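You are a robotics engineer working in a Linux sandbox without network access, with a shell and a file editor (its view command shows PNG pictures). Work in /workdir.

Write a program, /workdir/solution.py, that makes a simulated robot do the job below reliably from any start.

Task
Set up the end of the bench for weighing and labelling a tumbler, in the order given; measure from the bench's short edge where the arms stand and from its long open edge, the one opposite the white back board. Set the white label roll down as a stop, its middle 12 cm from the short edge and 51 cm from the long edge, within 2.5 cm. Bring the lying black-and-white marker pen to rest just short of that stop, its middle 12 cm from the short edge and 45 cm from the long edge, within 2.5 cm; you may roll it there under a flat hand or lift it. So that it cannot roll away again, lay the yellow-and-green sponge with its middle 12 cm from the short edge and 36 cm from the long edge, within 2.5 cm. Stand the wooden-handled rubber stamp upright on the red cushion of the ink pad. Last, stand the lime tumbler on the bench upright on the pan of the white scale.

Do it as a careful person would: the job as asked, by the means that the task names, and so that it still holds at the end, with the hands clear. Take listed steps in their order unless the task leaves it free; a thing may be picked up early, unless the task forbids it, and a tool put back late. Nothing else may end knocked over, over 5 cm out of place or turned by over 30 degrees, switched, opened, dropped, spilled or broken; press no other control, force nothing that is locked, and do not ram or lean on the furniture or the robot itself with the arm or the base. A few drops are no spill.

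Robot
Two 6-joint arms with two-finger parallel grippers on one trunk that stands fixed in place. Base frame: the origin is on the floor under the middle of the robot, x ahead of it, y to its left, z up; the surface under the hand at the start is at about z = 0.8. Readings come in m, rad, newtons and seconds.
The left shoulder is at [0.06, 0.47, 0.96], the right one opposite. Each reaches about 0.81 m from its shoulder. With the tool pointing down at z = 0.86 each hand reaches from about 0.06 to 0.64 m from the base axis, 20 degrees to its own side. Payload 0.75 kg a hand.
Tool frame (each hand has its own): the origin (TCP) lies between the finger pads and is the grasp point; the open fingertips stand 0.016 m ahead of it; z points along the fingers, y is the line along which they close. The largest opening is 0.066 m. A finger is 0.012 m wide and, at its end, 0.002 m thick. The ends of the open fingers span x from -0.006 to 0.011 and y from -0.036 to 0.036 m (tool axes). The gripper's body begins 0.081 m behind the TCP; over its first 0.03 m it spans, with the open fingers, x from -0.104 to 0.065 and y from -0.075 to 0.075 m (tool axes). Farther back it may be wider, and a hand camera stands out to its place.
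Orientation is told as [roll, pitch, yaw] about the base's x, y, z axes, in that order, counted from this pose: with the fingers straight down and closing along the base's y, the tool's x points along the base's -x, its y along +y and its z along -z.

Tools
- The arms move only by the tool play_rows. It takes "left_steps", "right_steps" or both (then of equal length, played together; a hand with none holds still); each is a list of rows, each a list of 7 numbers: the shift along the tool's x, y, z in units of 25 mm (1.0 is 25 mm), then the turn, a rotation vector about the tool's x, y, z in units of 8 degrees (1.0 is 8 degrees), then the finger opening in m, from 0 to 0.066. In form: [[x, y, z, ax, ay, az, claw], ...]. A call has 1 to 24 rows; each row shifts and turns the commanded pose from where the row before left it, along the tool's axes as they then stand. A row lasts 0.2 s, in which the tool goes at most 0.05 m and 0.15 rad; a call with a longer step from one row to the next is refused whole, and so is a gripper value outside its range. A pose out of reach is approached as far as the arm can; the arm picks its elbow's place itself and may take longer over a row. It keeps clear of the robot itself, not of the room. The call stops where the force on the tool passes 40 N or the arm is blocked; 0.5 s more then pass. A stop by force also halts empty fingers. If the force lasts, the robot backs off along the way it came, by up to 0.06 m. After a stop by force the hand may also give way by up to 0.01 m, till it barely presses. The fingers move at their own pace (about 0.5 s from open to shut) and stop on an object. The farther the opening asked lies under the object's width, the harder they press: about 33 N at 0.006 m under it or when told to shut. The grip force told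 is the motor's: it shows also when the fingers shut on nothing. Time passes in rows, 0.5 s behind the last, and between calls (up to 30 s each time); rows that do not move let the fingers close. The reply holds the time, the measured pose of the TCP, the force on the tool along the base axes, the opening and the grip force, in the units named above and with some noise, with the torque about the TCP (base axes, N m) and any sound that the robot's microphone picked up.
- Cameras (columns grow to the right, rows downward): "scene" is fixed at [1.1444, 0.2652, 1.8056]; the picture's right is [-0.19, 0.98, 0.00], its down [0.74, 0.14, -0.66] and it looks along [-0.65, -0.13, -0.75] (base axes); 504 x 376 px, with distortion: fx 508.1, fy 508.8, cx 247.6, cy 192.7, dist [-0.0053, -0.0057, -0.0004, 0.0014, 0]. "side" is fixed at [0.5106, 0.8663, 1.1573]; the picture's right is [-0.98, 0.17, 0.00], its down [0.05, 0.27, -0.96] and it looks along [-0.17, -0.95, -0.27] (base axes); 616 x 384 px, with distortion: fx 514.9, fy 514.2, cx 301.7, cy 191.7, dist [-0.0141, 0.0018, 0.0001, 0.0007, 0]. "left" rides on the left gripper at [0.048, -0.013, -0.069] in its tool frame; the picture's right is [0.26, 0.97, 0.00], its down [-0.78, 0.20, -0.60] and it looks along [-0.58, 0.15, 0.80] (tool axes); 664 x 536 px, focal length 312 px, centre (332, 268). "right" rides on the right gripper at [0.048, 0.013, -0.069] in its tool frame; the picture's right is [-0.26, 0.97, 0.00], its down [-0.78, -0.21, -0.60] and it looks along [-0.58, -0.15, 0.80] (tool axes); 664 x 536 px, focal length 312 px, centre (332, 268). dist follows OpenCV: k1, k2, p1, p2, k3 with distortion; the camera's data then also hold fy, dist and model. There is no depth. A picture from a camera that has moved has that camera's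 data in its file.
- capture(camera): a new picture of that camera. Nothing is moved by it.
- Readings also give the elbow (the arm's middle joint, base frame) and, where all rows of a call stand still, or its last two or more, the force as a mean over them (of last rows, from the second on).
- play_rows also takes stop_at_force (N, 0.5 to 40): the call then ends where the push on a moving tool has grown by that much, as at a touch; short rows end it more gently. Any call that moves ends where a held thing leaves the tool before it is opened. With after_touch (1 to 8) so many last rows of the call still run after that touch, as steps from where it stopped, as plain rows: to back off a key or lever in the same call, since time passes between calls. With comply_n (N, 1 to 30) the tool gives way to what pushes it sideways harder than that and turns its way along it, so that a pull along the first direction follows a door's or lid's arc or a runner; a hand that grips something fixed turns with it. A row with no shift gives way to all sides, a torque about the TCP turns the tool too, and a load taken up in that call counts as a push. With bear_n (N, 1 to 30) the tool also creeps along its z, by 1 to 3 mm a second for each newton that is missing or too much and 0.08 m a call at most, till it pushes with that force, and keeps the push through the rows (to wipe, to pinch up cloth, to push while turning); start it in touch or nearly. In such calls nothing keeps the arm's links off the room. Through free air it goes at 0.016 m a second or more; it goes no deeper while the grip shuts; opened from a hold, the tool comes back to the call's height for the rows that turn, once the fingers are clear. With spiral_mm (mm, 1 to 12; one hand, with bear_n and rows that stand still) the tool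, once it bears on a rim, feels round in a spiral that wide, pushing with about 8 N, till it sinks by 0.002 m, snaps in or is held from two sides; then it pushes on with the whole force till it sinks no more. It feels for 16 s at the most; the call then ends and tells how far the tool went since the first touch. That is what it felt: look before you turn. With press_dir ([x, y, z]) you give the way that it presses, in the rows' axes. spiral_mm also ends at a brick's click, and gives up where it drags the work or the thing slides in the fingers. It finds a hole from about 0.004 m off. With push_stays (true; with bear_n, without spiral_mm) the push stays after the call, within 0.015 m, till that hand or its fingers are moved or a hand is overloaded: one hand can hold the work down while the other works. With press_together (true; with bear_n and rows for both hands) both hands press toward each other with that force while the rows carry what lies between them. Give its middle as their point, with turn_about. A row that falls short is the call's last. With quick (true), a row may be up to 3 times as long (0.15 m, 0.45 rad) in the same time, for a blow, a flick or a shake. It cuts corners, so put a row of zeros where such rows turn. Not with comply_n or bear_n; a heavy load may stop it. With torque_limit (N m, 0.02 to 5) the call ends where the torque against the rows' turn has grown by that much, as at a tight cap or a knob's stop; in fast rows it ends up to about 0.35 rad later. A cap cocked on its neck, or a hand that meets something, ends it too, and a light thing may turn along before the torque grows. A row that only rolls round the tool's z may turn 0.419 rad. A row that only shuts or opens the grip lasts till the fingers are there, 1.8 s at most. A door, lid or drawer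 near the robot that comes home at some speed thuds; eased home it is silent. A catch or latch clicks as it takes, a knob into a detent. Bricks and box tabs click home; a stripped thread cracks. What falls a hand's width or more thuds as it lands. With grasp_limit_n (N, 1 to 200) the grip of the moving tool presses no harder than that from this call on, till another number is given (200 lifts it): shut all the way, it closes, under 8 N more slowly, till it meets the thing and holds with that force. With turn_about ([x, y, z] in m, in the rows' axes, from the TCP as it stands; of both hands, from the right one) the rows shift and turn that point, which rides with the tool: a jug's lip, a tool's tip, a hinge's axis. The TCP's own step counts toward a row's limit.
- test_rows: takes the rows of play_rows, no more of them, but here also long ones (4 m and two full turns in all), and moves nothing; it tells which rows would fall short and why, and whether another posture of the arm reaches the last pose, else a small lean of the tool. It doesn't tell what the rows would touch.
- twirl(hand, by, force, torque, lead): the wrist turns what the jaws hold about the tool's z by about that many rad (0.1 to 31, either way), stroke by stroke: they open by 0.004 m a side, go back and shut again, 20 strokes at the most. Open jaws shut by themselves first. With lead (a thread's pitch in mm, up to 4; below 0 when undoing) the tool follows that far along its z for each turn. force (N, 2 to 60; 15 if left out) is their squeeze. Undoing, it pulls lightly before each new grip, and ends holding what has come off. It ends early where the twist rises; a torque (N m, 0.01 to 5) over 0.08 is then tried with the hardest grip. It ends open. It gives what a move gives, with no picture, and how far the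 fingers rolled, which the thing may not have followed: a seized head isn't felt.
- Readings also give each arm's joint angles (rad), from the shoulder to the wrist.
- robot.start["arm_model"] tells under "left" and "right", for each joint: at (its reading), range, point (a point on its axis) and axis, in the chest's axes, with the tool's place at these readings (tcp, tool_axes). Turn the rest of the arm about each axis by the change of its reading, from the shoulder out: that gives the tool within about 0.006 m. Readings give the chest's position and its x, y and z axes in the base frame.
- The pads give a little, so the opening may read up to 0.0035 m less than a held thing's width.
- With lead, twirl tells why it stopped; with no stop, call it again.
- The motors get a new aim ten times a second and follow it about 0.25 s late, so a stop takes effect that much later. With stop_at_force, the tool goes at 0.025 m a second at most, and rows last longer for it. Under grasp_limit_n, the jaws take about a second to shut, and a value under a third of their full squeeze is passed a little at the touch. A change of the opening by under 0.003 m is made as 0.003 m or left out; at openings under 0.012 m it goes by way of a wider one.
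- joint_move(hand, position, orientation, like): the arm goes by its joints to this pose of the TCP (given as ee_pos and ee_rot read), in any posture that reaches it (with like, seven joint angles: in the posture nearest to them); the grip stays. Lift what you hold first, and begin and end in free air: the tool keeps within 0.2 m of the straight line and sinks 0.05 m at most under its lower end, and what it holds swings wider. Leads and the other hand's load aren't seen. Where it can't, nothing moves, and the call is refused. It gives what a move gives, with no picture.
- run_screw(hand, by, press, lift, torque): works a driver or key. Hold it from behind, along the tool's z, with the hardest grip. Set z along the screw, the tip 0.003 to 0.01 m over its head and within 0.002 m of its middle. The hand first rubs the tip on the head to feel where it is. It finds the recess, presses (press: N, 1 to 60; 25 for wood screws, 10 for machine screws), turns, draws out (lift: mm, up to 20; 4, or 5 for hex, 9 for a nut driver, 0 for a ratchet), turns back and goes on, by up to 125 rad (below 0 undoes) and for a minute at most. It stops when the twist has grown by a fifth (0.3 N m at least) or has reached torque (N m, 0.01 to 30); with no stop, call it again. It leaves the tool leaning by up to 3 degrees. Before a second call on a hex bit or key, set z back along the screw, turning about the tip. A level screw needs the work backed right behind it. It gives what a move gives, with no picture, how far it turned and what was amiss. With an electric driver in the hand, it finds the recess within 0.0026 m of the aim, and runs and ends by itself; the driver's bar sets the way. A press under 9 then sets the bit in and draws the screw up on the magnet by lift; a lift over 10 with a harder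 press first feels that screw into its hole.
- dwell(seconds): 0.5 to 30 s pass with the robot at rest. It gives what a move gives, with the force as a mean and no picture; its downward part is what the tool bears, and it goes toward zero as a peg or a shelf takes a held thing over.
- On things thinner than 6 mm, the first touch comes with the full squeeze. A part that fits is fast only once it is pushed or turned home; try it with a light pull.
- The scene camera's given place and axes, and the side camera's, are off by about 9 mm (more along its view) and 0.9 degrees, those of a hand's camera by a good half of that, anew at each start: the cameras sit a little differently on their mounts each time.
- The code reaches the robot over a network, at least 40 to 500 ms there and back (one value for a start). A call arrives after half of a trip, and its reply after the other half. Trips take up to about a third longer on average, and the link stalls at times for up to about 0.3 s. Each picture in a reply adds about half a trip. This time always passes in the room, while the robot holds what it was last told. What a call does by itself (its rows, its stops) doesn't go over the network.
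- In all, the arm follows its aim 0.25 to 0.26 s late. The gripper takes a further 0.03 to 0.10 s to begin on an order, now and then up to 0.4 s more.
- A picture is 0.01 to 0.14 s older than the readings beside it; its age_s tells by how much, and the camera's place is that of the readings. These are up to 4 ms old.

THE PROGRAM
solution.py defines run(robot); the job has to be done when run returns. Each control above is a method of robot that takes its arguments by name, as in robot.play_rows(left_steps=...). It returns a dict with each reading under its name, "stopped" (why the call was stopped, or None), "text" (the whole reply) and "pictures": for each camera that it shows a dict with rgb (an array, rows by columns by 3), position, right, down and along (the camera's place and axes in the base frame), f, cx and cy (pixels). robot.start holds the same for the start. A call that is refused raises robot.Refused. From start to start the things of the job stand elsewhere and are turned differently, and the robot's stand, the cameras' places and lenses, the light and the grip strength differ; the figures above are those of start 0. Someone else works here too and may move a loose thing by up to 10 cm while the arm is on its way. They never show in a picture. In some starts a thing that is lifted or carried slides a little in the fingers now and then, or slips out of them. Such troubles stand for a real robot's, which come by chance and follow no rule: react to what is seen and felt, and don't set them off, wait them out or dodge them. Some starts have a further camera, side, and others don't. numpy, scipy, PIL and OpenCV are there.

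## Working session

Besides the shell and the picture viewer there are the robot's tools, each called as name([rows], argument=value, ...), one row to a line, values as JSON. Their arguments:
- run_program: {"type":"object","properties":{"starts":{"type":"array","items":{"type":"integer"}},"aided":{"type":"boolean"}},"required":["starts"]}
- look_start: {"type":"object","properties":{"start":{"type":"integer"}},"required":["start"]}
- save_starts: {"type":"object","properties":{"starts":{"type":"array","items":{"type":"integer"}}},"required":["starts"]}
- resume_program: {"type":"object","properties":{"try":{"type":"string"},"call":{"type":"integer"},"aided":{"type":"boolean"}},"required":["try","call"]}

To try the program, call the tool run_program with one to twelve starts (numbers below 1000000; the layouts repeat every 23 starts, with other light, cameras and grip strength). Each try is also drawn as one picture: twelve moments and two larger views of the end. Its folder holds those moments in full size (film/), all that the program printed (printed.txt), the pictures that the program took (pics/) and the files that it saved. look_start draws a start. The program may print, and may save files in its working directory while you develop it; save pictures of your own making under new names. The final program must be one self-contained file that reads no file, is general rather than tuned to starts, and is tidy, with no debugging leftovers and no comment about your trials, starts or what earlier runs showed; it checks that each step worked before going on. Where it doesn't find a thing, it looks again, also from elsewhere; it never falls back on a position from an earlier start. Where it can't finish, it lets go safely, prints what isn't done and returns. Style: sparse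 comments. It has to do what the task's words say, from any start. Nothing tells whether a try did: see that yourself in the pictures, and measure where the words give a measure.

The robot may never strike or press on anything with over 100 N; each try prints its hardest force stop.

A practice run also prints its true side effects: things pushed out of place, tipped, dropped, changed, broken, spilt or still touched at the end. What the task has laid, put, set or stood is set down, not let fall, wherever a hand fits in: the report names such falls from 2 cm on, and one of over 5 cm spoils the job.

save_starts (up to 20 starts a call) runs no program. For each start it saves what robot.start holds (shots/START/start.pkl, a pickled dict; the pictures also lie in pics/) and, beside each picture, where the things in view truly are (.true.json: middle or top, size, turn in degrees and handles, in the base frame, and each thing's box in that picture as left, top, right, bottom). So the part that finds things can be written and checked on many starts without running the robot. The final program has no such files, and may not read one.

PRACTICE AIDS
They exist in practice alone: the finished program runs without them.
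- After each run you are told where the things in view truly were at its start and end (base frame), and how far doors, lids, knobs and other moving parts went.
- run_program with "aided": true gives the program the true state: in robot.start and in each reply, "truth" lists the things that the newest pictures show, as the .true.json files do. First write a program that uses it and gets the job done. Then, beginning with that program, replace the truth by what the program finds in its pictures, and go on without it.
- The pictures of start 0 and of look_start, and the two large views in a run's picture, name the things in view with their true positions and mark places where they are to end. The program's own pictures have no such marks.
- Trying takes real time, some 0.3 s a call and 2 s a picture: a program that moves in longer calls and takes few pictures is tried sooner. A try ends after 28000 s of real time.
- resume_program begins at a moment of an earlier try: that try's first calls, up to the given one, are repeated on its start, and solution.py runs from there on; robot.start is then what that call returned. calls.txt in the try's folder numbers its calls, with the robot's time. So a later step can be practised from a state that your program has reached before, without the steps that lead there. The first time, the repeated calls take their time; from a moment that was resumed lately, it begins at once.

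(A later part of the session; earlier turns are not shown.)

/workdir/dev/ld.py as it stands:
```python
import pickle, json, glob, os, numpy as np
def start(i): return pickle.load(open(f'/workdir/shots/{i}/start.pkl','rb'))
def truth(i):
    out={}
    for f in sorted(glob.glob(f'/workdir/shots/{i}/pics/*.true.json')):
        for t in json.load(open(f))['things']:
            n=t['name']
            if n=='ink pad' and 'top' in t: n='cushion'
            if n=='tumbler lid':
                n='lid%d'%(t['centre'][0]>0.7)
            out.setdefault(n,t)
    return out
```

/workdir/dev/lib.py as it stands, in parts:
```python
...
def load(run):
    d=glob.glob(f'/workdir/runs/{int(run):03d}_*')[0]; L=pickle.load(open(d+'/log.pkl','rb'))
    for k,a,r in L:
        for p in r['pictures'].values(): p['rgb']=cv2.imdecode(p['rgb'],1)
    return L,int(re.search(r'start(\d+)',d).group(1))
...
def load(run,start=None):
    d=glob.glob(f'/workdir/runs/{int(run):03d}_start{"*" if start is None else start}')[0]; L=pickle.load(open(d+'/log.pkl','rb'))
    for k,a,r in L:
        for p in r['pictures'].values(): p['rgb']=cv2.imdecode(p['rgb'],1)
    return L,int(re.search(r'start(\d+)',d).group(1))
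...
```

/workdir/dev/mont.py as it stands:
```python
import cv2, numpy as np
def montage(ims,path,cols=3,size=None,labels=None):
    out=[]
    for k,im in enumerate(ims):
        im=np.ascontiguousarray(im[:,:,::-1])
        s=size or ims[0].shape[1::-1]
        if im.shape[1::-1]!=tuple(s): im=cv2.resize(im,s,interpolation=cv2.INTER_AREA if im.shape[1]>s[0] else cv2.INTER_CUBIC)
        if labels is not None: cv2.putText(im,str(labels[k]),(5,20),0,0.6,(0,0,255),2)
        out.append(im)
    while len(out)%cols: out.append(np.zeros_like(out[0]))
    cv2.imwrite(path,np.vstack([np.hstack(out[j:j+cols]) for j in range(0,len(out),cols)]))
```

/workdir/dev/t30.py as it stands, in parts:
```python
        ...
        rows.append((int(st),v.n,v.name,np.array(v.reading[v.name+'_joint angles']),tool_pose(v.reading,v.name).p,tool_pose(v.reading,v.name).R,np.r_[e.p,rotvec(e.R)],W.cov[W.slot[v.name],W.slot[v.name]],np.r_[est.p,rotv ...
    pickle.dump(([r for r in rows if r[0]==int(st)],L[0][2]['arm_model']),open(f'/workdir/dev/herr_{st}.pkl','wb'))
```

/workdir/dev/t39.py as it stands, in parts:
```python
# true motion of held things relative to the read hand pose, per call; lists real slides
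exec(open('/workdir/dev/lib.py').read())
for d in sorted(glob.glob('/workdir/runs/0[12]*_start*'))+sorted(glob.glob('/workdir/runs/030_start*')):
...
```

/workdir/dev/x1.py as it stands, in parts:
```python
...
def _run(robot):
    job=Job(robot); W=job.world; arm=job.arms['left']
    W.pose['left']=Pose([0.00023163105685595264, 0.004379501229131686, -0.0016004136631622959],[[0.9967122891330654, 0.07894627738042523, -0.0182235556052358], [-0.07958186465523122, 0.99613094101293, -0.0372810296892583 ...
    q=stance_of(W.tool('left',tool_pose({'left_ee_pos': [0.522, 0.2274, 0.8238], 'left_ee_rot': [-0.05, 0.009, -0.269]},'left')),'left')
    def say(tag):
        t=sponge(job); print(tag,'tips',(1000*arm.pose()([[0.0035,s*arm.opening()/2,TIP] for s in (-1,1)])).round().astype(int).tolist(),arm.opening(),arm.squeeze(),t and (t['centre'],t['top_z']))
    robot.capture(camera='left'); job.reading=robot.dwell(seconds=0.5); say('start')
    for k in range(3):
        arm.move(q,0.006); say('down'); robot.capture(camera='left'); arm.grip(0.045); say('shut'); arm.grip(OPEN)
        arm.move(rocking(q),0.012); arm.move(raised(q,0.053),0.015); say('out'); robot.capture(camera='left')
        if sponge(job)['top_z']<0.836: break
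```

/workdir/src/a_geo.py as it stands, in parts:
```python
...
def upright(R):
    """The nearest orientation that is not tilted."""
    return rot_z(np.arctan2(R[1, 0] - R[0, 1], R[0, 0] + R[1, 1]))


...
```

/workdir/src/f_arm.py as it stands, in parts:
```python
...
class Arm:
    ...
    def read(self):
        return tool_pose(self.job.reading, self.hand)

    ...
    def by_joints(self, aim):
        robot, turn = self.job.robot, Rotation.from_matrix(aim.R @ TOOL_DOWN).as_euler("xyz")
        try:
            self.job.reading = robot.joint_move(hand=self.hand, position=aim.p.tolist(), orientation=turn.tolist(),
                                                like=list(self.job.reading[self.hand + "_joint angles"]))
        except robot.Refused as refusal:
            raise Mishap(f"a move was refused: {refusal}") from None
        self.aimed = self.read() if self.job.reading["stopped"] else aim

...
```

```bash
cd /workdir && cat src/h_job.py src/e_plan.py
```

```text
class Job:
    def __init__(self, robot):
        self.robot, self.reading = robot, robot.start
        self.world = World()
        self.planner = Planner(self.world)
        self.arms = {hand: Arm(self, hand) for hand in HANDS}
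        self.cameras = [c for c in ("scene", "side") if c in robot.start["pictures"]]
        self.parks = {hand: parking(hand, robot.start["pictures"]) for hand in HANDS}
        self.views, self.view, self.slides = [], None, []

    def look(self, *cameras, pictures=None):
        seen = set()
        for camera in cameras:
            self.view = View(camera, (pictures or self.robot.capture(camera=camera)["pictures"])[camera], self.reading)
            seen |= self.world.observe(self.view)
            if "bench" not in self.world.pose:
                self.views.append(self.view)
        return seen

    def draw_in(self, hand):
        """If the arm is at the limit of its reach, shifts the hand, without turning it, to where the joints have room."""
        arm, room = self.arms[hand], Room(self.world, hand)
        read = stance_of(arm.read(), hand)
        if room.spare(read) < -0.1:
            steps = np.pad(np.vstack([disc(r, z, 16) for r in (0.02, 0.035, 0.05, 0.065) for z in (-0.015, 0, 0.015)]), ((0, 0), (0, 3)))
            gap = np.min([room.check(arm.stance() + share * steps, arm.claw)[:3] for share in (0.5, 1)], (0, 1))
            costs = 10 * shortfall(gap, 0.04) + 3 * shortfall(room.spare(read + steps), 0.25) + 10 * norm(steps)
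            note("DRAW_IN", hand)
            arm.by_joints(pose_of(read + steps[costs.argmin()]))

    def travel(self, hand, q):
        arm = self.arms[hand]
        self.draw_in(hand)
        path = None if q is None else Room(self.world, hand).route(arm.stance(), unwound(q, hand), arm.claw)[0]
        if path is None:
            raise Mishap("there is no clear way")
        arm.move(path[1:])

    def park(self, *hands):
        for hand in hands:
            arm = self.arms[hand]
            if norm(arm.pose().p - self.parks[hand][:3]) > 0.04:
                try:
                    self.travel(hand, self.parks[hand])
                except Mishap:
                    arm.move(raised(arm.stance(), 0.05), 0.015)
                    self.travel(hand, self.parks[hand])

    def peer(self, hand, x, y, yaw):
        with suppress(Mishap):
            self.travel(hand, Room(self.world, hand).viewpoint([x, y, TOP], rad(yaw)))
        self.look(hand)

    def survey(self):
        world = self.world
        self.look(*self.cameras, *HANDS, pictures=self.robot.start["pictures"])
        y = np.clip(max((pose.p[1] for pose in world.known().values()), default=0.15), 0.05, 0.3)
        for hand, spots in (("right", [(0.4, y - 0.37, 0)]), ("left", [(0.42, y + 0.06, 60), (0.35, y + 0.02, -5)])):
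            for spot in spots:
                self.peer(hand, *spot)
            self.park(hand)
            self.look(hand)
        self.look(*self.cameras)
        spots = list(SWEEP)
        while not (world.known() and world.find_bench(self.views)):
            if not spots:
                raise Mishap("the bench's edges were not found")
            self.park(OTHER[spots[0][0]])
            self.peer(*spots.pop(0))
        with suppress(Mishap):
            self.find(*THINGS)

    def find(self, *names):
        """Looks again, from more and more places, until these things have been seen where they are believed to be."""
        world, tried = self.world, []
        if not set(names) <= world.sure:
            self.look(*self.cameras)
        while missing := [name for name in THINGS if name in names and name not in world.sure]:
            near = [("left" if pose.p[1] > 0 else "right", *pose.p[:2], yaw)
                    for name, pose in world.known().items() if name in missing for yaw in (0, 50, -50)]
            spots = [s for s in near + SWEEP if not any(s[::3] == t[::3] and norm(np.subtract(s[1:3], t[1:3])) < 0.03 for t in tried)]
            if not spots or len(tried) > 16:
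                raise Mishap("the " + " and the ".join(missing) + " cannot be found")
            note("FIND", missing, spots[0][0])
            tried.append(spots[0])
            self.park(OTHER[spots[0][0]])
            self.peer(*spots[0])
            if not set(names) <= world.sure:
                self.look(*self.cameras)

    def line_up(self, plan):
        """Brings the open hand to just before the thing, guided by its camera."""
        world, planner, arm, name = self.world, self.planner, self.arms[plan.hand], plan.name
        self.park(OTHER[plan.hand])
        arm.claw = OPEN
        self.travel(plan.hand, backed(planner.approach(plan)[0], 0.06))
        for _ in range(2):
            world.loosen(name, spread(0.002, 0, 0, rad(2) if PERIOD[name] else 0))
            if name not in self.look(plan.hand):
                world.sure.discard(name)
                raise Mishap(f"the {name} is not where it was")
            if planner.outdated(plan):
                raise Mishap("something has moved")
            arm.settle(planner.approach(plan)[0], 0.0012)

    def take(self, plan):
        world, arm, name, hold = self.world, self.arms[plan.hand], plan.name, plan.hold
        path = self.planner.approach(plan)
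        world.sure.discard(name)
        if hold.wide < OPEN:
            arm.grip(hold.wide)
        for q in path[1:-1]:
            arm.move(q, 0.004)
        arm.move(path[-1], 0.007)
        arm.settle(path[-1], 0.0025, 1)
        arm.grip(hold.shut)
        note("  gripped", arm.opening(), arm.squeeze(), 1000 * arm.pose().to(pose_of(path[-1])))
        if not hold.holds(arm.opening(), arm.squeeze()):
            if hold.soft:
                self.right_sponge(arm)
            raise Mishap(f"the fingers did not get the {name}")
        plan.grip = arm.pose().inv() * world.pose[name]
        plan.grip.p[1] -= plan.grip([0, 0, hold.height])[1]
        world.hold(name, plan.hand, plan.grip)
        if name in UPRIGHT:
            self.look(plan.hand)

    def right_sponge(self, arm):
        """If the sponge has rolled onto its side between the fingers, tips it back with its green side up."""
        arm.grip(0.022)
        if arm.laden():
            note("RIGHTING")
            self.look(arm.hand)
            q, view = arm.stance(), self.view
            line = view.tool(grid([0], np.linspace(-0.05, 0.05, 51), 0))
            green, yellow = (view.at(view.channel(key), line).argmax() for key in ("green", "yellow"))
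            across = np.r_[0.025 * np.sign(green - yellow) * turned(q)[:, 1], 0, 0, 0]
            arm.move(q + across, 0.006)
            arm.grip(OPEN)
            arm.move(raised(q, 0.045) + across, 0.01, rest=0)
            arm.move(raised(q, 0.045) - across, 0.006)

    def slid(self, plan):
        """Feels and looks whether the thing is still held as it was; if it has slid, the plan takes over its new pose."""
        if not self.arms[plan.hand].laden():
            raise Slip(f"the {plan.name} slipped out of the fingers")
        self.look(plan.hand)
        change = self.world.grip[1] * plan.grip.inv()
        note("  held", self.arms[plan.hand].opening(), self.arms[plan.hand].squeeze(), (1000 * (change(PINCH) - PINCH)).round(1), np.degrees(rotvec(change.R)).round(1))
        if norm(change(PINCH) - PINCH) < 0.006 and norm(rotvec(change.R)) < rad(6.5):
            return False
        plan.grip = self.world.grip[1]
        return True

    def carry(self, plan, upset=False):
        """Carries the thing to above its place in legs, watching it and the place. If the place cannot be reached, and
        the first two times that it slides, it goes to the nearest free place instead. Returns the plan that it ends with."""
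        planner, arm, way = self.planner, self.arms[plan.hand], None
        if not upset:
            arm.move(raised(arm.stance(), lift(self.world.pose[plan.name])), 0.01)
        for _ in range(30):
            arrived = way is not None and not len(way)
            if arrived:
                self.look("scene")
            if self.slid(plan):
                self.slides.append(plan.name)
                upset, way = upset or self.slides.count(plan.name) < 3, None
            if not upset and (way is None or planner.outdated(plan)):
                plan.layout, way = self.world.known(), planner.carry_route(plan, arm.stance())[0]
                upset, arrived = way is None or np.isinf(planner.fit(plan)), False
            if upset:
                plan, upset, arrived = planner.refuge(plan, arm.pose() * plan.grip), False, False
                miss = (arm.pose() * plan.grip).to(planner.goal(plan))
                note("  REFUGE", plan.aside, (miss * [1000, 1000, 1000, 57, 57, 57]).round(1))
                if norm(miss[:2]) < 0.006 and norm(miss[3:]) < rad(5):
                    break
                near, _, low, _, _ = Room(self.world, plan.hand, (plan.name,)).check(arm.stance(), arm.opening(), plan.grip(SKIN[plan.name]))
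                arm.move(raised(arm.stance(), np.clip(0.015 - min(near, low), 0, 0.02)), 0.008)
                plan.layout, way = self.world.known(), planner.carry_route(plan, arm.stance())[0]
                if way is None:
                    raise Mishap(f"there is no way to set the {plan.name} down")
            if arrived:
                break
            run = np.cumsum(norm(np.diff(np.vstack([arm.stance(), way]), axis=0) * [1, 1, 1, 0.03, 0.15, 0.15]))
            count = np.searchsorted(run, run[-1] / max(np.ceil(run[-1] / plan.hold.leg), 1)) + 1
            arm.move(way[:count], 0.02)
            way = way[count:]
        return plan

    def set_down(self, plan, q):
        """Lowers the hand until it falls behind its command: then the thing stands."""
        arm = self.arms[plan.hand]
        if arm.stance()[2] > q[2] + 0.012:
            arm.move(raised(q, 0.012), 0.008)
            arm.settle(raised(q, 0.01), 0.002, 1)
        for depth in np.arange(0.006, 0.032, 0.005):
            arm.move(raised(q, -depth), 0.004)
            if arm.stance()[2] > q[2] - depth + 0.003:
                break
        note("  set", 1000 * arm.pose().to(pose_of(q)))
        arm.relax()

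    def sponge_hangs(self, arm, q):
        for height in (0.053, 0.08):
            arm.move(raised(q, height), 0.015)
            between = grid((-0.01, 0, 0.01), np.linspace(-0.024, 0.024, 7), TIP)
            if "sponge" not in self.look(arm.hand):
                view = self.view
                if (view.at(view.colour_class("green"), view.tool(between)) > 0).mean() > 0.15:
                    return True
        return False

    def shed_sponge(self, arm):
        q = arm.stance()
        for attempt in range(8):
            with suppress(Mishap):
                if attempt % 2:
                    arm.move(rocking(q, 26)[:0:-1], 0.015)
                else:
                    if attempt:
                        arm.move(q, 0.006)
                        arm.grip(HOLDS["sponge"].shut)
                        arm.grip(OPEN)
                    arm.move(rocking(q), 0.012)
            if not self.sponge_hangs(arm, q):
                return
            note("  HANGING")

    def let_go(self, plan):
        world, arm = self.world, self.arms[plan.hand]
        if world.held:
            world.release(arm.pose() * plan.grip, 0.005 if arm.laden() else 0.02)
        arm.grip(plan.hold.loose)
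        if plan.hold.soft:
            self.shed_sponge(arm)
        else:
            arm.move(backed(arm.stance(), standoff(plan)), 0.01, rest=0)
            arm.claw = OPEN
            arm.move(backed(arm.stance(), 0.04), 0.015)
            self.look(plan.hand)

    def put_down(self, plan):
        """After a mishap: sets down what is still held, at a free place if the arm gets there."""
        arm = self.arms[plan.hand]
        if self.world.held and arm.laden():
            with suppress(Mishap):
                plan = self.carry(plan, upset=True)
            with suppress(Mishap):
                pose = arm.pose() * plan.grip
                self.set_down(plan, raised(arm.stance(), self.world.ground(plan.name, pose.p) - pose(SKIN[plan.name])[:, 2].min()))
        return plan

    def shift(self, plan):
        self.line_up(plan)
        try:
            self.take(plan)
            plan = self.carry(plan)
            self.set_down(plan, self.planner.setting(plan))
        except Mishap:
            plan = self.put_down(plan)
            raise
        finally:
            self.let_go(plan)

    def bring(self, name):
        """Moves a thing to its goal, again and again until it is seen to be there."""
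        world, planner = self.world, self.planner
        for _ in range(10):
            self.find(*involved(name))
            plan = planner.next_move(name)
            if plan is None:
                raise Mishap(f"there is no way to take the {name}")
            take = planner.taking(plan)
            note("PLAN", plan.name, plan.hand, "aside" * plan.aside, np.degrees(take[3:]).round())
            try:
                self.shift(plan)
            except Mishap:
                note("MISHAP", __import__("sys").exc_info()[1])
                planner.failed.append((plan.hand, take))
                world.loosen(plan.hand, spread(0.008, 0.004, rad(1.5), rad(1.5)))
            self.look(*self.cameras)
            self.find(plan.name, *involved(name))
            if planner.in_place(name, 0.015):
                note("PLACED", name, 1000 * (planner.target(name).inv() * world.pose[name]).p)
                return
        raise Mishap(f"the {name} did not come to its place")

    def undone(self):
        return [name for name in ORDER if "bench" not in self.world.pose or not self.planner.in_place(name, 0.021)]

    def work(self):
        """Does the steps in order, and starts again from any that has come undone."""
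        self.survey()
        step = 0
        for _ in range(12):
            self.bring(ORDER[step])
            step += 1
            if step == len(ORDER):
                self.park(*HANDS)
                self.world.sure -= set(ORDER)
                self.look(*self.cameras, *HANDS)
            self.find(*(n for name in ORDER[:step] for n in involved(name)))
            step = min([step] + [ORDER.index(name) for name in self.undone()])
            if step == len(ORDER):
                return


def run(robot):
    job = Job(robot)
    try:
        job.work()
    except Mishap as mishap:
        print("Stopped:", mishap)
    for hand in HANDS:
        with suppress(Mishap):
            job.park(hand)
    undone = job.undone()
    print("Not done: " + "; ".join(STEPS[name] for name in undone) if undone else "All five things are in place.")
# ---------------------------------------------------------------- planning
# A stance of the hand is [x, y, z, yaw, roll, pitch]: the TCP, and the turns away from pointing straight down.

def turned(q):
    q = np.asarray(q, float)
    R = Rotation.from_euler("ZXY", q[..., 3:].reshape(-1, 3) * [1, 1, -1]).as_matrix() @ TOOL_DOWN
    return R.reshape(q.shape[:-1] + (3, 3))


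def pose_of(q):
    return Pose(q[:3], turned(q))


def unwound(q, hand):
    """The same stances, with the yaw counted from the direction in which the arm points."""
    q = np.array(q, float)
    heading = np.arctan2(q[..., 1] - shoulder(hand)[1], q[..., 0] - shoulder(hand)[0])
    q[..., 3] = heading + wrap(q[..., 3] - heading)
    return q


def stance_of(pose, hand):
    return unwound(np.r_[pose.p, Rotation.from_matrix(pose.R @ TOOL_DOWN).as_euler("ZXY") * [1, 1, -1]], hand)


def backed(q, distance):
    q = np.array(q, float)
    q[..., :3] -= distance * turned(q)[..., 2]
    return q


def raised(q, height):
    return q + np.r_[0, 0, height, 0, 0, 0]


def shell(x, y, z):
    xs, ys = (np.linspace(a, b, int(np.ceil((b - a) / 0.022)) + 1) for a, b in (x, y))
    face = grid(xs, ys, z[0])
    edge = face[np.isin(face[:, 0], x) | np.isin(face[:, 1], y)]
    return np.vstack([face, edge[::2] + [0, 0, z[1] - z[0]]])


HAND_BODY = np.vstack([shell((-0.035, 0.03), (-0.075, 0.075), (-0.081, -0.12)), shell((-0.108, -0.05), (-0.028, 0.028), (-0.088, -0.15)),
                       shell((0.045, 0.065), (-0.025, 0.025), (-0.062, -0.11))])
# Upright prisms: centre x, y, half sizes, corner radius, height. The pad's lid may lie on either side.
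PRISMS = {"roll": [(0, 0, 0.029, 0.029, 0.029, 0.044)], "pen": [(0, 0, 0.068, 0.01, 0.005, 0.019)],
          "sponge": [(0, 0, 0.048, 0.033, 0.005, 0.032)], "pad": [(0, 0, 0.055, 0.108, 0.003, 0.016)],
          "stamp": [(0, 0, 0.031, 0.016, 0.003, 0.017), (0, 0, 0.015, 0.015, 0.015, 0.078)],
          "tumbler": [(0, 0, 0.028, 0.028, 0.028, 0.2)], "scale": [(0, 0, 0.085, 0.11, 0.02, 0.02)]}
SKIN = {"roll": lathe((0.029, 0), (0.029, 0.044), n=10), "pen": grid(np.linspace(-0.068, 0.068, 7), (-0.009, 0.009), 0),
        "sponge": grid(np.linspace(-0.048, 0.048, 5), (-0.033, 0, 0.033), 0), "stamp": grid((-0.031, 0, 0.031), (-0.016, 0.016), 0),
        "tumbler": lathe((0.028, 0), (0.028, 0.07), (0.028, 0.2), n=10)}


def prisms_of(name, pose):
    return [(*pose([x, y, 0])[:2], pose.yaw, hx, hy, r, pose.p[2] + h) for x, y, hx, hy, r, h in PRISMS[name]]


def distance(prisms, points):
    x, y, z = np.ascontiguousarray(np.moveaxis(points, -1, 0), np.float32)
    least = np.full(x.shape, 1, np.float32)
    for cx, cy, yaw, hx, hy, r, top in np.float32(prisms):
        c, s, dx, dy = np.cos(yaw), np.sin(yaw), x - cx, y - cy
        u, v = np.abs(c * dx + s * dy) - (hx - r), np.abs(c * dy - s * dx) - (hy - r)
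        side = np.sqrt(np.maximum(u, 0) ** 2 + np.maximum(v, 0) ** 2) + np.minimum(np.maximum(u, v), 0) - r
        above = z - top
        gap = np.sqrt(np.maximum(side, 0) ** 2 + np.maximum(above, 0) ** 2) + np.minimum(np.maximum(side, above), 0)
        np.minimum(least, gap, out=least)
    return least


class Room:
    """What one hand has to keep clear of."""

    def __init__(self, world, hand, without=()):
        self.hand = hand
        self.prisms = [(0, 0, 0, 0.19, 0.62, 0, 0.835), (0, 0, 0, 0.03, 0.03, 0.03, 2)]
        self.prisms += [(*shoulder(h)[:2], 0, 0.075, 0.075, 0.075, 1.0) for h in HANDS]
        self.prisms += [p for name, pose in world.known().items() if name not in without for p in prisms_of(name, pose)]
        if "bench" in world.pose:
            bench = world.pose["bench"]
            self.prisms.append((*bench([0.52, -BOARD_FROM_EDGE - 0.015, 0])[:2], bench.yaw, 0.5, 0.015, 0, TOP + 0.14))
            self.prisms.append((world.far + 0.3, 0, 0, 0.3, 1, 0, TOP + 0.4))

    def spare(self, q):
        return posture(self.hand, q[..., :3], turned(q))[3]

    def check(self, q, opening, load=None, around=()):
        """Clearances of fingers, arm and load, the lowest point of fingers and load, the joints' spare and the wrist angles.
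        The prisms in `around` are those of the thing that the fingers are about to enclose."""
        p, R = q[..., :3], turned(q)
        elbow, wrist, angles, spare = posture(self.hand, p, R)

        def placed(local):
            return np.float32(local) @ np.float32(R.swapaxes(-1, -2)) + np.float32(p[..., None, :])

        fingers = placed(np.vstack([finger_cut(s, opening, b) for s in (-1, 1) for b in (0, 0.015, 0.03, 0.045, 0.065)]))
        body = placed(HAND_BODY)
        links = np.concatenate([placed([[0, 0, -0.14], [0, 0, -0.17]]),
                                wrist[..., None, :] + (elbow - wrist)[..., None, :] * np.linspace(0, 1, 8)[:, None]], -2)
        every = self.prisms + list(around)
        arm = np.minimum.reduce([distance(every, body).min(-1), distance(every, links).min(-1) - 0.042, body[..., 2].min(-1) - TOP])
        near, low = distance(self.prisms, fingers).min(-1), fingers[..., 2].min(-1) - TOP
        if load is not None:
            load = placed(load)
            near, low = np.minimum(near, distance(self.prisms, load).min(-1)), load[..., 2].min(-1) - TOP
        return near, arm, low, spare, angles

    def strain(self, q, opening, load=None, around=()):
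        """The cost of working in these stances; inf where the hand does not fit or reach."""
        cost = np.full(q.shape[:-1], np.inf)
        ok = self.spare(q) > 0
        if ok.any():
            near, arm, _, spare, angles = self.check(q[ok], opening, load, around)
            soft = 4 * shortfall(near, 0.012) + 4 * shortfall(arm, 0.035) + 1.5 * shortfall(spare, 0.35) + 0.1 * (angles[..., ::2] ** 2).sum(-1)
            cost[ok] = np.where((near > 0.0015) & (arm > 0.008), soft, np.inf)
        return cost

    def judge(self, q, opening, load):
        """The costs of several ways, and which of them are clear."""
        near, arm, low, spare, angles = self.check(q, opening, load)
        gap, metric = np.minimum(near, low), q * [1, 1, 1, 0.06, 0.15, 0.15]
        steps = norm(np.diff(metric, axis=1)) + 0.03 * norm(np.diff(angles, axis=1))
        pain = 3 * shortfall(gap, 0.05 if load is None else 0.028) + 3 * shortfall(arm, 0.055) + 2 * shortfall(spare, 0.2)
        if load is not None:
            below = (load @ turned(q).swapaxes(-1, -2) + q[..., None, :3]) * [1, 1, 0] + TOP * UP
            pain += np.maximum(low - 0.035, 0) / 0.008 + 1.5 * shortfall(distance(self.prisms, below).min(-1).clip(0), 0.015)
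        worst = np.minimum.reduce([gap, arm - 0.005, spare / 10 + 0.004])
        fault = np.maximum(np.minimum(0.006, worst[:, [0, -1]].min(1) - 0.002)[:, None] - worst, 0)
        cost = (steps + (0.01 + steps) * (pain[:, 1:] + pain[:, :-1]) / 2).sum(1)
        return cost + 300 * fault.sum(1) + 300 * (np.diff(metric, 2, axis=1) ** 2).sum((1, 2)), fault.max(1) < 0.001

    def route(self, start, end, opening, load=None):
        """A smooth, clear way between two stances (None if there is none), and its cost. A load is kept low, and
        beside things rather than over them."""
        inner = BSpline.design_matrix(np.linspace(0, 1, 28), np.r_[0, 0, 0, np.linspace(0, 1, 4), 1, 1, 1], 3).toarray()[:, 1:-1]
        line = np.linspace(start, end, 28)
        scale = np.array([0.07, 0.07, 0.07, 0.5, 0, 0.3] if load is None else [0.06, 0.06, 0.012, 0.5, 0, 0])
        rng = np.random.default_rng(0)

        def judge(bends):
            return self.judge(line + inner @ (bends * scale), opening, load)

        def fittest(bends):
            return bends[np.argsort(judge(bends)[0])[:5]]

        best = np.zeros((1, 4, 6))
        for size, count in ((1.3, 240), (0.6, 120), (0.3, 80)):
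            noise = (rng.normal(size=(count, 1, 6)) + 0.6 * rng.normal(size=(count, 4, 6))) * (rng.random((count, 1, 6)) < 0.7)
            best = fittest(np.concatenate([best, best[rng.integers(len(best), size=count)] + size * noise]))
        best, probes = best[0], np.eye(24).reshape(24, 4, 6)
        for reach in np.geomspace(0.15, 0.02, 14):
            slope = (judge(best + reach * probes)[0] - judge(best - reach * probes)[0]).reshape(4, 6)
            best = fittest(best - np.r_[0, np.geomspace(0.01, 1, 9)][:, None, None] * slope / (np.linalg.norm(slope) + 1e-9))[0]
        cost, clear = judge(best[None])
        return (line + inner @ (best * scale), cost[0]) if clear[0] else (None, np.inf)

    def viewpoint(self, point, yaw):
        """A stance from which the hand's camera sees a point ahead of the fingertips, looking about that way."""
        turn, pitch, far = (a.ravel() for a in np.meshgrid(rad(np.arange(-180, 180, 15)), rad([-10, 0, 12, 25, 40]), [0.38, 0.33, 0.28, 0.23]))
        q = np.c_[np.tile(point, (len(far), 1)), yaw + turn, 0 * far, pitch]
        q[:, :3] -= (turned(q) @ ([0.048, 0, -0.069] + far[:, None] * [-0.33, 0, 0.944])[..., None])[..., 0]
        cost = 2 * self.strain(q, OPEN) + np.abs(turn) + np.abs(pitch) + 8 * (0.38 - far)
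        ok = np.isfinite(cost)
        cost[ok] += 20 * shortfall(self.check(q[ok], OPEN)[0], 0.06) if ok.any() else 0
        return q[cost.argmin()] if ok.any() else None


def shortfall(value, wanted):
    return np.maximum(1 - value / wanted, 0) ** 2
```

```bash
cd /workdir && cat dev/lib.py; ls runs/036_start117 runs/034_start117 runs/031_start117; cat runs/034_start117/notes.txt | head -20
```

```text
import glob
for _f in sorted(glob.glob('/workdir/src/*.py')): exec(compile(open(_f).read(),_f,'exec'))
import sys; sys.path.insert(0,'/workdir/dev')
from ld import *
from mont import montage
TN={'roll':'label roll','pen':'marker pen','sponge':'sponge','stamp':'rubber stamp','pad':'cushion','tumbler':'lime travel tumbler','scale':'kitchen scale pan'}
def tpose(T):
    out={}
    for n,k in TN.items():
        if k not in T: continue
        t=T[k]; c=np.array(t.get('centre',t.get('top')),float)
        y=t.get('yaw')
        if y is None:
            q=np.array(t['corners']); d=q[0]-q[3]; y=np.degrees(np.arctan2(d[1],d[0]))
        y=np.radians(y)
        if n=='scale': y+=np.pi; c=c+rot_z(y)@[0,0.018,0]
        out[n]=Pose([c[0],c[1],TOP],rot_z(y))
    return out
def tdict(lst):
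    out={}
    for t in lst:
        n=t['name']
        if n=='ink pad' and 'top' in t: n='cushion'
        out.setdefault(n,t)
    return out
def overlay(v,W,zoom=1):
    im=np.uint8(np.clip(v.im*150,0,255)); im=cv2.resize(im,None,fx=zoom,fy=zoom,interpolation=cv2.INTER_CUBIC)
    for n,pose in W.known().items():
        for part in PARTS[n]:
            p,_=v.outline(pose(part.points),step=3,most=200)
            if len(p):
                for u in v.project(p)[0]:
                    x,y=np.int32(np.rint((u+0.5)*zoom-0.5))
                    if 0<=x<im.shape[1] and 0<=y<im.shape[0]: im[y,x]=(255,0,255)
    if 'bench' in W.pose:
        a=np.arange(0,0.75,0.005)
        for l in (np.c_[0*a,-a,0*a],np.c_[a,0*a,0*a],np.c_[a,0*a-BOARD_FROM_EDGE,0*a]):
            for u in v.project(W.pose['bench'](l))[0]:
                x,y=np.int32(np.rint((u+0.5)*zoom-0.5))
                if 0<=x<im.shape[1] and 0<=y<im.shape[0]: im[y,x]=(0,0,255)
    return im
def bench_true(i):
    l=i%23
    y0=0.40 if l in(0,15) else 0.25 if l in(1,2,4,5,7,10,17,20) else 0.30 if l in(18,19,21) else 0.35
    return np.array([0.28 if l==22 else 0.23,y0,TOP])
def note(*a): print(*[np.round(x,4).tolist() if isinstance(x,(np.ndarray,float,np.floating)) else x for x in a])
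def load(run):
    d=glob.glob(f'/workdir/runs/{int(run):03d}_*')[0]; L=pickle.load(open(d+'/log.pkl','rb'))
    for k,a,r in L:
        for p in r['pictures'].values(): p['rgb']=cv2.imdecode(p['rgb'],1)
    return L,int(re.search(r'start(\d+)',d).group(1))
import re
def load(run,start=None):
    d=glob.glob(f'/workdir/runs/{int(run):03d}_start{"*" if start is None else start}')[0]; L=pickle.load(open(d+'/log.pkl','rb'))
    for k,a,r in L:
        for p in r['pictures'].values(): p['rgb']=cv2.imdecode(p['rgb'],1)
    return L,int(re.search(r'start(\d+)',d).group(1))
def views_of(L):
    last=None
    for n,(k,a,r) in enumerate(L):
        if k!='capture': last=r
        for c in ['scene','side','left','right']:
            if c in r['pictures']:
                v=View(c,r['pictures'][c],last); v.n=n; v.est=r.get('est',{}).get(c); v.truth=r.get('truth'); yield v
def restore(v):
    W=World(); P,cam,held,lost=v.est; W.pose={n:Pose(*x) for n,x in P.items()}; W.lost=lost; v.cam=Pose(*cam); return W
runs/031_start117:
calls.txt
film
film.png
log.pkl
notes.txt
pics
printed.txt
solution.py

runs/034_start117:
calls.txt
film
film.png
log.pkl
notes.txt
pics
printed.txt
solution.py

runs/036_start117:
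calls.txt
film
film.png
log.pkl
notes.txt
pics
printed.txt
solution.py
  0   look scene RO1.4 PE1.1 SP1.3 ST1.4 PA1.4 TU1.4 SC1.3
  0   look side pe1.0 sp0.8 pa1.3 tu1.3 sc1.3
  0   look left pe1.1 sp1.3 sc1.1  [-11, -12, 4] [-1.4, -4.3, 1.1]
  0   look right ro1.3 st1.1 pa1.4  [-7, -1, 4] [0.3, 1.9, 1.7]
  1     move 0.03 miss [0.4, -1.3, 1.5, 0.8, -0.4, -0.0]
  2   look right ro1.4 st1.3 pa1.4 pe0.6  [-5, -4, 2] [-0.6, 1.6, 1.9]
  3     move 0.03 miss [-2.0, 0.7, 0.7, -0.4, -0.1, 0.3]
  4   look right ro1.4 pe1.2 sp1.4 st1.4 pa1.4 tu1.4 sc1.2  [-4, -1, 4] [-0.3, 2.5, 1.9]
  4 DRAW_IN left [-0.0191, 0.0462, -0.015, 0.0, 0.0, 0.0] 0.1590999960899353
  6     move 0.03 miss [1.2, 1.0, -7.2, 1.3, 0.2, 0.4]
  7   look left sp1.3 tu1.2  [-6, -9, 6] [-0.9, -5.3, -0.3]
  8     move 0.03 miss [-1.6, -2.5, -1.4, 0.1, 0.3, -0.4]
  9   look left pe0.9 sp1.3 sc1.3  [-5, -8, 3] [0.0, -5.0, 0.4]
 10     move 0.03 miss [-1.0, -4.4, 3.3, 0.7, -1.1, -0.3]
 11   look left ro1.2 sp1.3 st1.2 tu1.4 sc1.3  [2, 8, 2] [4.2, -3.7, 0.7]
 12   look scene ro1.4 pe1.1 sp1.4 st1.4 pa1.4 tu1.4 sc1.3
 13   look side pe1.0 st0.9 pa1.4 tu1.4 sc1.3
 13    option roll right [75.0, 0.0, -30.0] 75.0 [0.0, 0.0, 0.0] 0.7751 0.1655
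 13 PLAN roll right  [75.0, 0.0, -30.0]
 14     move 0.03 miss [2.5, -0.9, 0.5, 0.3, -0.0, -0.4]
```

```bash
cd /workdir && export OMP_NUM_THREADS=1 && cat > dev/t40.py <<'EOF'
exec(open('/workdir/dev/lib.py').read())
for run in (36,34):
    L,s=load(run,117)
    print('RUN',run)
    for n,(k,a,r) in enumerate(L[:9]):
        if k=='capture': continue
        print(n,k, {kk:(np.round(v,3).tolist() if kk in('position','orientation','like') else '') for kk,v in (a or {}).items()})
        print('   ',np.round(r['left_ee_pos'],4),np.round(r['left_ee_rot'],3),np.round(r['left_joint angles'],3),r['left_contact_force'],r.get('stopped'))
        if n>=5: print('   TEXT',r['text'][:700].replace('\n',' | '))
print(L[0][2]['arm_model']['left'])
EOF
python dev/t40.py; sed -n 55,107p src/a_geo.py
```

```text
RUN 36
0 start {}
    [ 0.2886 -0.0253  1.0172] [ 0.014  0.007 -0.002] [1.138e+00 9.410e-01 0.000e+00 1.880e-01 2.000e-03 2.028e+00 1.136e+00] [-0.6, 1.3, -1.3] None
1 play_rows {'right_steps': ''}
    [ 0.2889 -0.0252  1.0162] [ 0.015  0.009 -0.002] [1.138e+00 9.410e-01 0.000e+00 1.920e-01 2.000e-03 2.026e+00 1.136e+00] [0.1, 0.7, -0.3] None
3 play_rows {'right_steps': ''}
    [ 0.2889 -0.0252  1.0159] [ 0.015  0.009 -0.002] [1.138e+00 9.410e-01 0.000e+00 1.940e-01 2.000e-03 2.025e+00 1.136e+00] [-0.2, 0.4, 0.0] None
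5 joint_move {'hand': '', 'position': [0.27, 0.021, 1.001], 'orientation': [0.015, 0.009, -0.002], 'like': [1.138, 0.941, 0.0, 0.194, 0.002, 2.025, 1.136]}
    [ 0.2854 -0.0163  1.0057] [0.078 0.036 0.   ] [1.136e+00 1.014e+00 0.000e+00 8.400e-02 2.000e-03 2.131e+00 1.134e+00] [-6.6, 12.7, -11.1] stopped (left hand): the force on the tool passed its limit at 40 N (the readings are from after the stop); the commanded pose is now the measured one
   TEXT clock: 13.9 | left_ee_pos: [0.2854, -0.0163, 1.0057] | left_ee_rot: [0.078, 0.036, 0.0] | left_contact_force: [-6.6, 12.7, -11.1] | left_torque: [0.45, 0.1, 0.05] | left_opening: 0.0661 | left_gripper_force: 0.1 | left_joint angles: [1.136, 1.014, 0.0, 0.084, 0.002, 2.131, 1.134] | left_elbow: [0.1802, 0.2101, 1.0679] | right_ee_pos: [0.3095, -0.4188, 1.1481] | right_ee_rot: [-0.024, -0.011, 1.269] | right_contact_force: [2.1, 0.2, 2.1] | right_torque: [-0.05, -0.03, -0.02] | right_opening: 0.0661 | right_gripper_force: 0.0 | right_joint angles: [0.204, -0.321, 0.0, 1.607, -0.002, 1.831, -1.066] | right_elbow: [0.0219, -0.4781, 1.2628] | chest position: [-0.0002, 0.0002, 0.9599] | chest axes: [[1.0, 0.0, 0.0], [0.0, 1.0, 0.0],
6 play_rows {'left_steps': ''}
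    [ 0.2849 -0.0148  1.0128] [0.066 0.03  0.   ] [1.136 1.019 0.    0.047 0.    2.15  1.134] [8.5, -18.8, 9.2] None
   TEXT clock: 15.2 | left_ee_pos: [0.2849, -0.0148, 1.0128] | left_ee_rot: [0.066, 0.03, 0.0] | left_contact_force: [8.5, -18.8, 9.2] | left_torque: [-0.47, -0.11, -0.04] | left_opening: 0.0661 | left_gripper_force: 0.2 | left_joint angles: [1.136, 1.019, 0.0, 0.047, 0.0, 2.15, 1.134] | left_elbow: [0.1811, 0.2102, 1.067] | left hand out of reach, approached as far as the arm can: row 1 (row 1: joint 3 at its end (1 is at the shoulder); short by 0.013 m and 0.035 rad) | right_ee_pos: [0.3095, -0.4188, 1.1481] | right_ee_rot: [-0.022, -0.011, 1.269] | right_contact_force: [1.2, 0.2, 1.2] | right_torque: [-0.04, 0.06, 0.04] | right_opening: 0.0661 | right_gripper_force: 0.1 | right_joint angles: [0.204, -0.321, 0.0, 1.607, -0.002, 
8 joint_move {'hand': '', 'position': [0.266, 0.031, 0.998], 'orientation': [0.066, 0.03, 0.0], 'like': [1.136, 1.019, 0.0, 0.047, 0.0, 2.15, 1.134]}
    [ 0.2823 -0.0095  1.0123] [0.096 0.044 0.   ] [1.136 1.021 0.    0.045 0.    2.18  1.134] [14.8, -31.3, 16.7] stopped (left hand): the force on the tool passed its limit at 40 N (the readings are from after the stop); the commanded pose is now the measured one
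   TEXT clock: 17.3 | left_ee_pos: [0.2823, -0.0095, 1.0123] | left_ee_rot: [0.096, 0.044, 0.0] | left_contact_force: [14.8, -31.3, 16.7] | left_torque: [-0.37, -0.26, 0.03] | left_opening: 0.0661 | left_gripper_force: 0.1 | left_joint angles: [1.136, 1.021, 0.0, 0.045, 0.0, 2.18, 1.134] | left_elbow: [0.181, 0.2099, 1.0661] | right_ee_pos: [0.3095, -0.4187, 1.148] | right_ee_rot: [-0.022, -0.011, 1.269] | right_contact_force: [1.2, 0.5, 2.5] | right_torque: [-0.03, 0.03, 0.03] | right_opening: 0.0661 | right_gripper_force: 0.2 | right_joint angles: [0.204, -0.321, 0.0, 1.607, -0.002, 1.831, -1.066] | right_elbow: [0.0219, -0.4781, 1.2628] | chest position: [-0.0002, 0.0002, 0.9599] | chest axes: [[1.0, 0.0, 0.0], [0.0, 1.0, 0.0], [0.
RUN 34
0 start {}
    [ 0.2886 -0.0253  1.0172] [ 0.014  0.007 -0.002] [1.138e+00 9.410e-01 0.000e+00 1.880e-01 2.000e-03 2.028e+00 1.136e+00] [-0.6, 1.3, -1.3] None
1 play_rows {'right_steps': ''}
    [ 0.2889 -0.0252  1.0162] [ 0.015  0.009 -0.002] [1.138e+00 9.410e-01 0.000e+00 1.920e-01 2.000e-03 2.026e+00 1.136e+00] [0.1, 0.7, -0.3] None
3 play_rows {'right_steps': ''}
    [ 0.2889 -0.0252  1.0159] [ 0.015  0.009 -0.002] [1.138e+00 9.410e-01 0.000e+00 1.940e-01 2.000e-03 2.025e+00 1.136e+00] [-0.2, 0.5, 0.0] None
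5 play_rows {'left_steps': ''}
    [0.2698 0.02   0.9896] [0.037 0.019 0.   ] [1.134 0.538 0.    1.028 0.002 1.618 1.133] [11.6, -27.4, 5.6] None
   TEXT clock: 14.1 | left_ee_pos: [0.2698, 0.02, 0.9896] | left_ee_rot: [0.037, 0.019, 0.0] | left_contact_force: [11.6, -27.4, 5.6] | left_mean force: [12.05, -26.96, 6.16] | left_torque: [0.45, 0.2, 0.05] | left_opening: 0.0661 | left_gripper_force: 0.1 | left_joint angles: [1.134, 0.538, 0.0, 1.028, 0.002, 1.618, 1.133] | left_elbow: [0.147, 0.2849, 1.187] | right_ee_pos: [0.3089, -0.4189, 1.1483] | right_ee_rot: [-0.028, -0.017, 1.267] | right_contact_force: [3.3, 0.8, -4.5] | right_mean force: [2.81, 1.47, -4.61] | right_torque: [-0.07, -0.12, -0.04] | right_opening: 0.0661 | right_gripper_force: 0.1 | right_joint angles: [0.202, -0.328, 0.0, 1.613, 0.0, 1.826, -1.066] | right_elbow: [0.021, -0.4779, 1.263] | left joints allow a t
6 play_rows {'left_steps': ''}
    [0.2916 0.0978 1.07  ] [ 0.019 -0.133  0.251] [ 1.075  0.269  0.     1.189 -0.133  1.672  1.311] [9.9, -19.9, 6.2] None
   TEXT clock: 17.3 | left_ee_pos: [0.2916, 0.0978, 1.07] | left_ee_rot: [0.019, -0.133, 0.251] | left_contact_force: [9.9, -19.9, 6.2] | left_mean force: [9.92, -19.89, 6.84] | left_torque: [-0.44, -0.12, -0.09] | left_opening: 0.0661 | left_gripper_force: 0.1 | left_joint angles: [1.075, 0.269, 0.0, 1.189, -0.133, 1.672, 1.311] | left_elbow: [0.125, 0.3502, 1.2342] | right_ee_pos: [0.3088, -0.4189, 1.1491] | right_ee_rot: [-0.029, -0.017, 1.267] | right_contact_force: [4.1, 1.8, -2.5] | right_mean force: [3.45, 1.2, -2.72] | right_torque: [-0.04, -0.12, 0.0] | right_opening: 0.0661 | right_gripper_force: 0.0 | right_joint angles: [0.202, -0.328, 0.0, 1.611, 0.0, 1.826, -1.066] | right_elbow: [0.02, -0.4779, 1.2628] | left joints allow
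8 play_rows {'left_steps': ''}
    [0.281  0.1009 1.0873] [-0.005  0.086 -0.087] [0.998 0.298 0.    1.082 0.073 1.81  0.927] [-10.2, 14.7, -10.7] None
   TEXT clock: 21.3 | left_ee_pos: [0.281, 0.1009, 1.0873] | left_ee_rot: [-0.005, 0.086, -0.087] | left_contact_force: [-10.2, 14.7, -10.7] | left_mean force: [-11.65, 16.76, -11.72] | left_torque: [-0.32, -0.32, 0.09] | left_opening: 0.0661 | left_gripper_force: 0.0 | left_joint angles: [0.998, 0.298, 0.0, 1.082, 0.073, 1.81, 0.927] | left_elbow: [0.1381, 0.3479, 1.229] | right_ee_pos: [0.3086, -0.4188, 1.1496] | right_ee_rot: [-0.031, -0.019, 1.267] | right_contact_force: [5.2, 1.2, -1.4] | right_mean force: [3.93, 1.52, -1.24] | right_torque: [0.0, -0.1, -0.01] | right_opening: 0.0661 | right_gripper_force: 0.0 | right_joint angles: [0.202, -0.33, 0.0, 1.609, 0.0, 1.826, -1.066] | right_elbow: [0.02, -0.4779, 1.2628] | left joints a
{'at': [1.13795, 0.94056, 0.0, 0.18867, 0.00105, 2.02825, 1.13621], 'range': [[-3.05433, 3.05433], [-1.81514, 1.22173], [0.0, 0.0], [0.03491, 3.10669], [-3.05433, 3.05433], [-1.8326, 2.19911], [-3.05433, 3.05433]], 'point': [[0.06, 0.47, -0.048], [0.06, 0.47, 0.0], [0.06, 0.47, 0.0], [0.1764, 0.2181, 0.1287], [0.2522, 0.054, 0.2142], [0.2901, -0.0281, 0.2569], [0.2893, -0.0266, 0.1522]], 'axis': [[0.0, 0.0, -1.0], [0.9078, 0.4194, 0.0], [0.0, 0.0, 0.0], [0.9078, 0.4194, 0.0], [-0.3792, 0.8207, -0.4274], [0.908, 0.4191, -0.0009], [0.0074, -0.014, 0.9999]], 'slides': [False, False, False, False, False, False, False], 'tcp': [0.2887, -0.0253, 0.0572], 'tool_axes': [[-1.0, 0.0013, 0.0066], [0.0014, 0.9999, 0.014], [-0.0066, 0.014, -0.9999]]}
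    def inv(self):
        return Pose(-self.p @ self.R, self.R.T)

    def nudged(self, d):
        return Pose(self.p + d[:3], rot(d[3:]) @ self.R)

    def shifted(self, d):
        return Pose(self.p + d, self.R)

    def to(self, other):
        return np.r_[other.p - self.p, rotvec(other.R @ self.R.T)]

    @property
    def yaw(self):
        return np.arctan2(self.R[1, 0], self.R[0, 0])


def tool_pose(reading, hand):
    return Pose(reading[hand + "_ee_pos"], Rotation.from_euler("xyz", reading[hand + "_ee_rot"]).as_matrix() @ TOOL_DOWN)


def shoulder(hand):
    return np.array([0.06, 0.47 if hand == "left" else -0.47, 0.96])


def posture(hand, p, R):
    """Solves the arm for TCP poses. Returns elbow, wrist, the three wrist angles and how far the joints are from their limits."""
    wrist = p - 0.1997 * R[..., 2]
    arm = wrist - shoulder(hand)
    out, length = norm(arm[..., :2]), norm(arm)
    flat = arm * [1, 1, 0] / out[..., None]
    lift = np.arctan2(arm[..., 2], out) + np.arccos(np.clip((length ** 2 + 0.306 ** 2 - 0.3 ** 2) / (0.612 * length), -1, 1))
    elbow = shoulder(hand) + 0.306 * (np.cos(lift)[..., None] * flat + np.sin(lift)[..., None] * UP)
    ex, ey = (wrist - elbow) / norm(wrist - elbow)[..., None], np.cross(UP, flat)
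    ez = np.cross(ex, ey)
    tx, ty, tz = ((e * R[..., 2]).sum(-1) for e in (ex, ey, ez))
    twist, bend = np.arctan2(ty, -tz), np.arccos(tx.clip(-1, 1))
    hinge = np.cos(twist)[..., None] * ey + np.sin(twist)[..., None] * ez
    spin = np.arctan2((hinge * R[..., 0]).sum(-1), (hinge * R[..., 1]).sum(-1))
    spare = np.minimum.reduce([(0.582 - length) * 9, (length - 0.17) * 4, lift - 0.17, 2.16 - bend, bend - 0.2,
                               2.0 - np.abs(twist), 2.6 - np.abs(spin)])
    return elbow, wrist, np.stack([twist, bend, spin], -1), spare


def joint_twists(hand, pose):
    """How each of the six joints shifts and turns the tool."""
    base, (elbow, wrist) = shoulder(hand), posture(hand, pose.p, pose.R)[:2]
    across, fore, fingers = np.cross(wrist - base, UP), wrist - elbow, pose.R[:, 2]
    axes = np.array([UP, across, -across, fore, np.cross(fore, fingers), fingers])
    axes /= norm(axes)[:, None]
    return np.c_[np.cross(axes, pose.p - [base, base, elbow, wrist, wrist, wrist]), axes]
```

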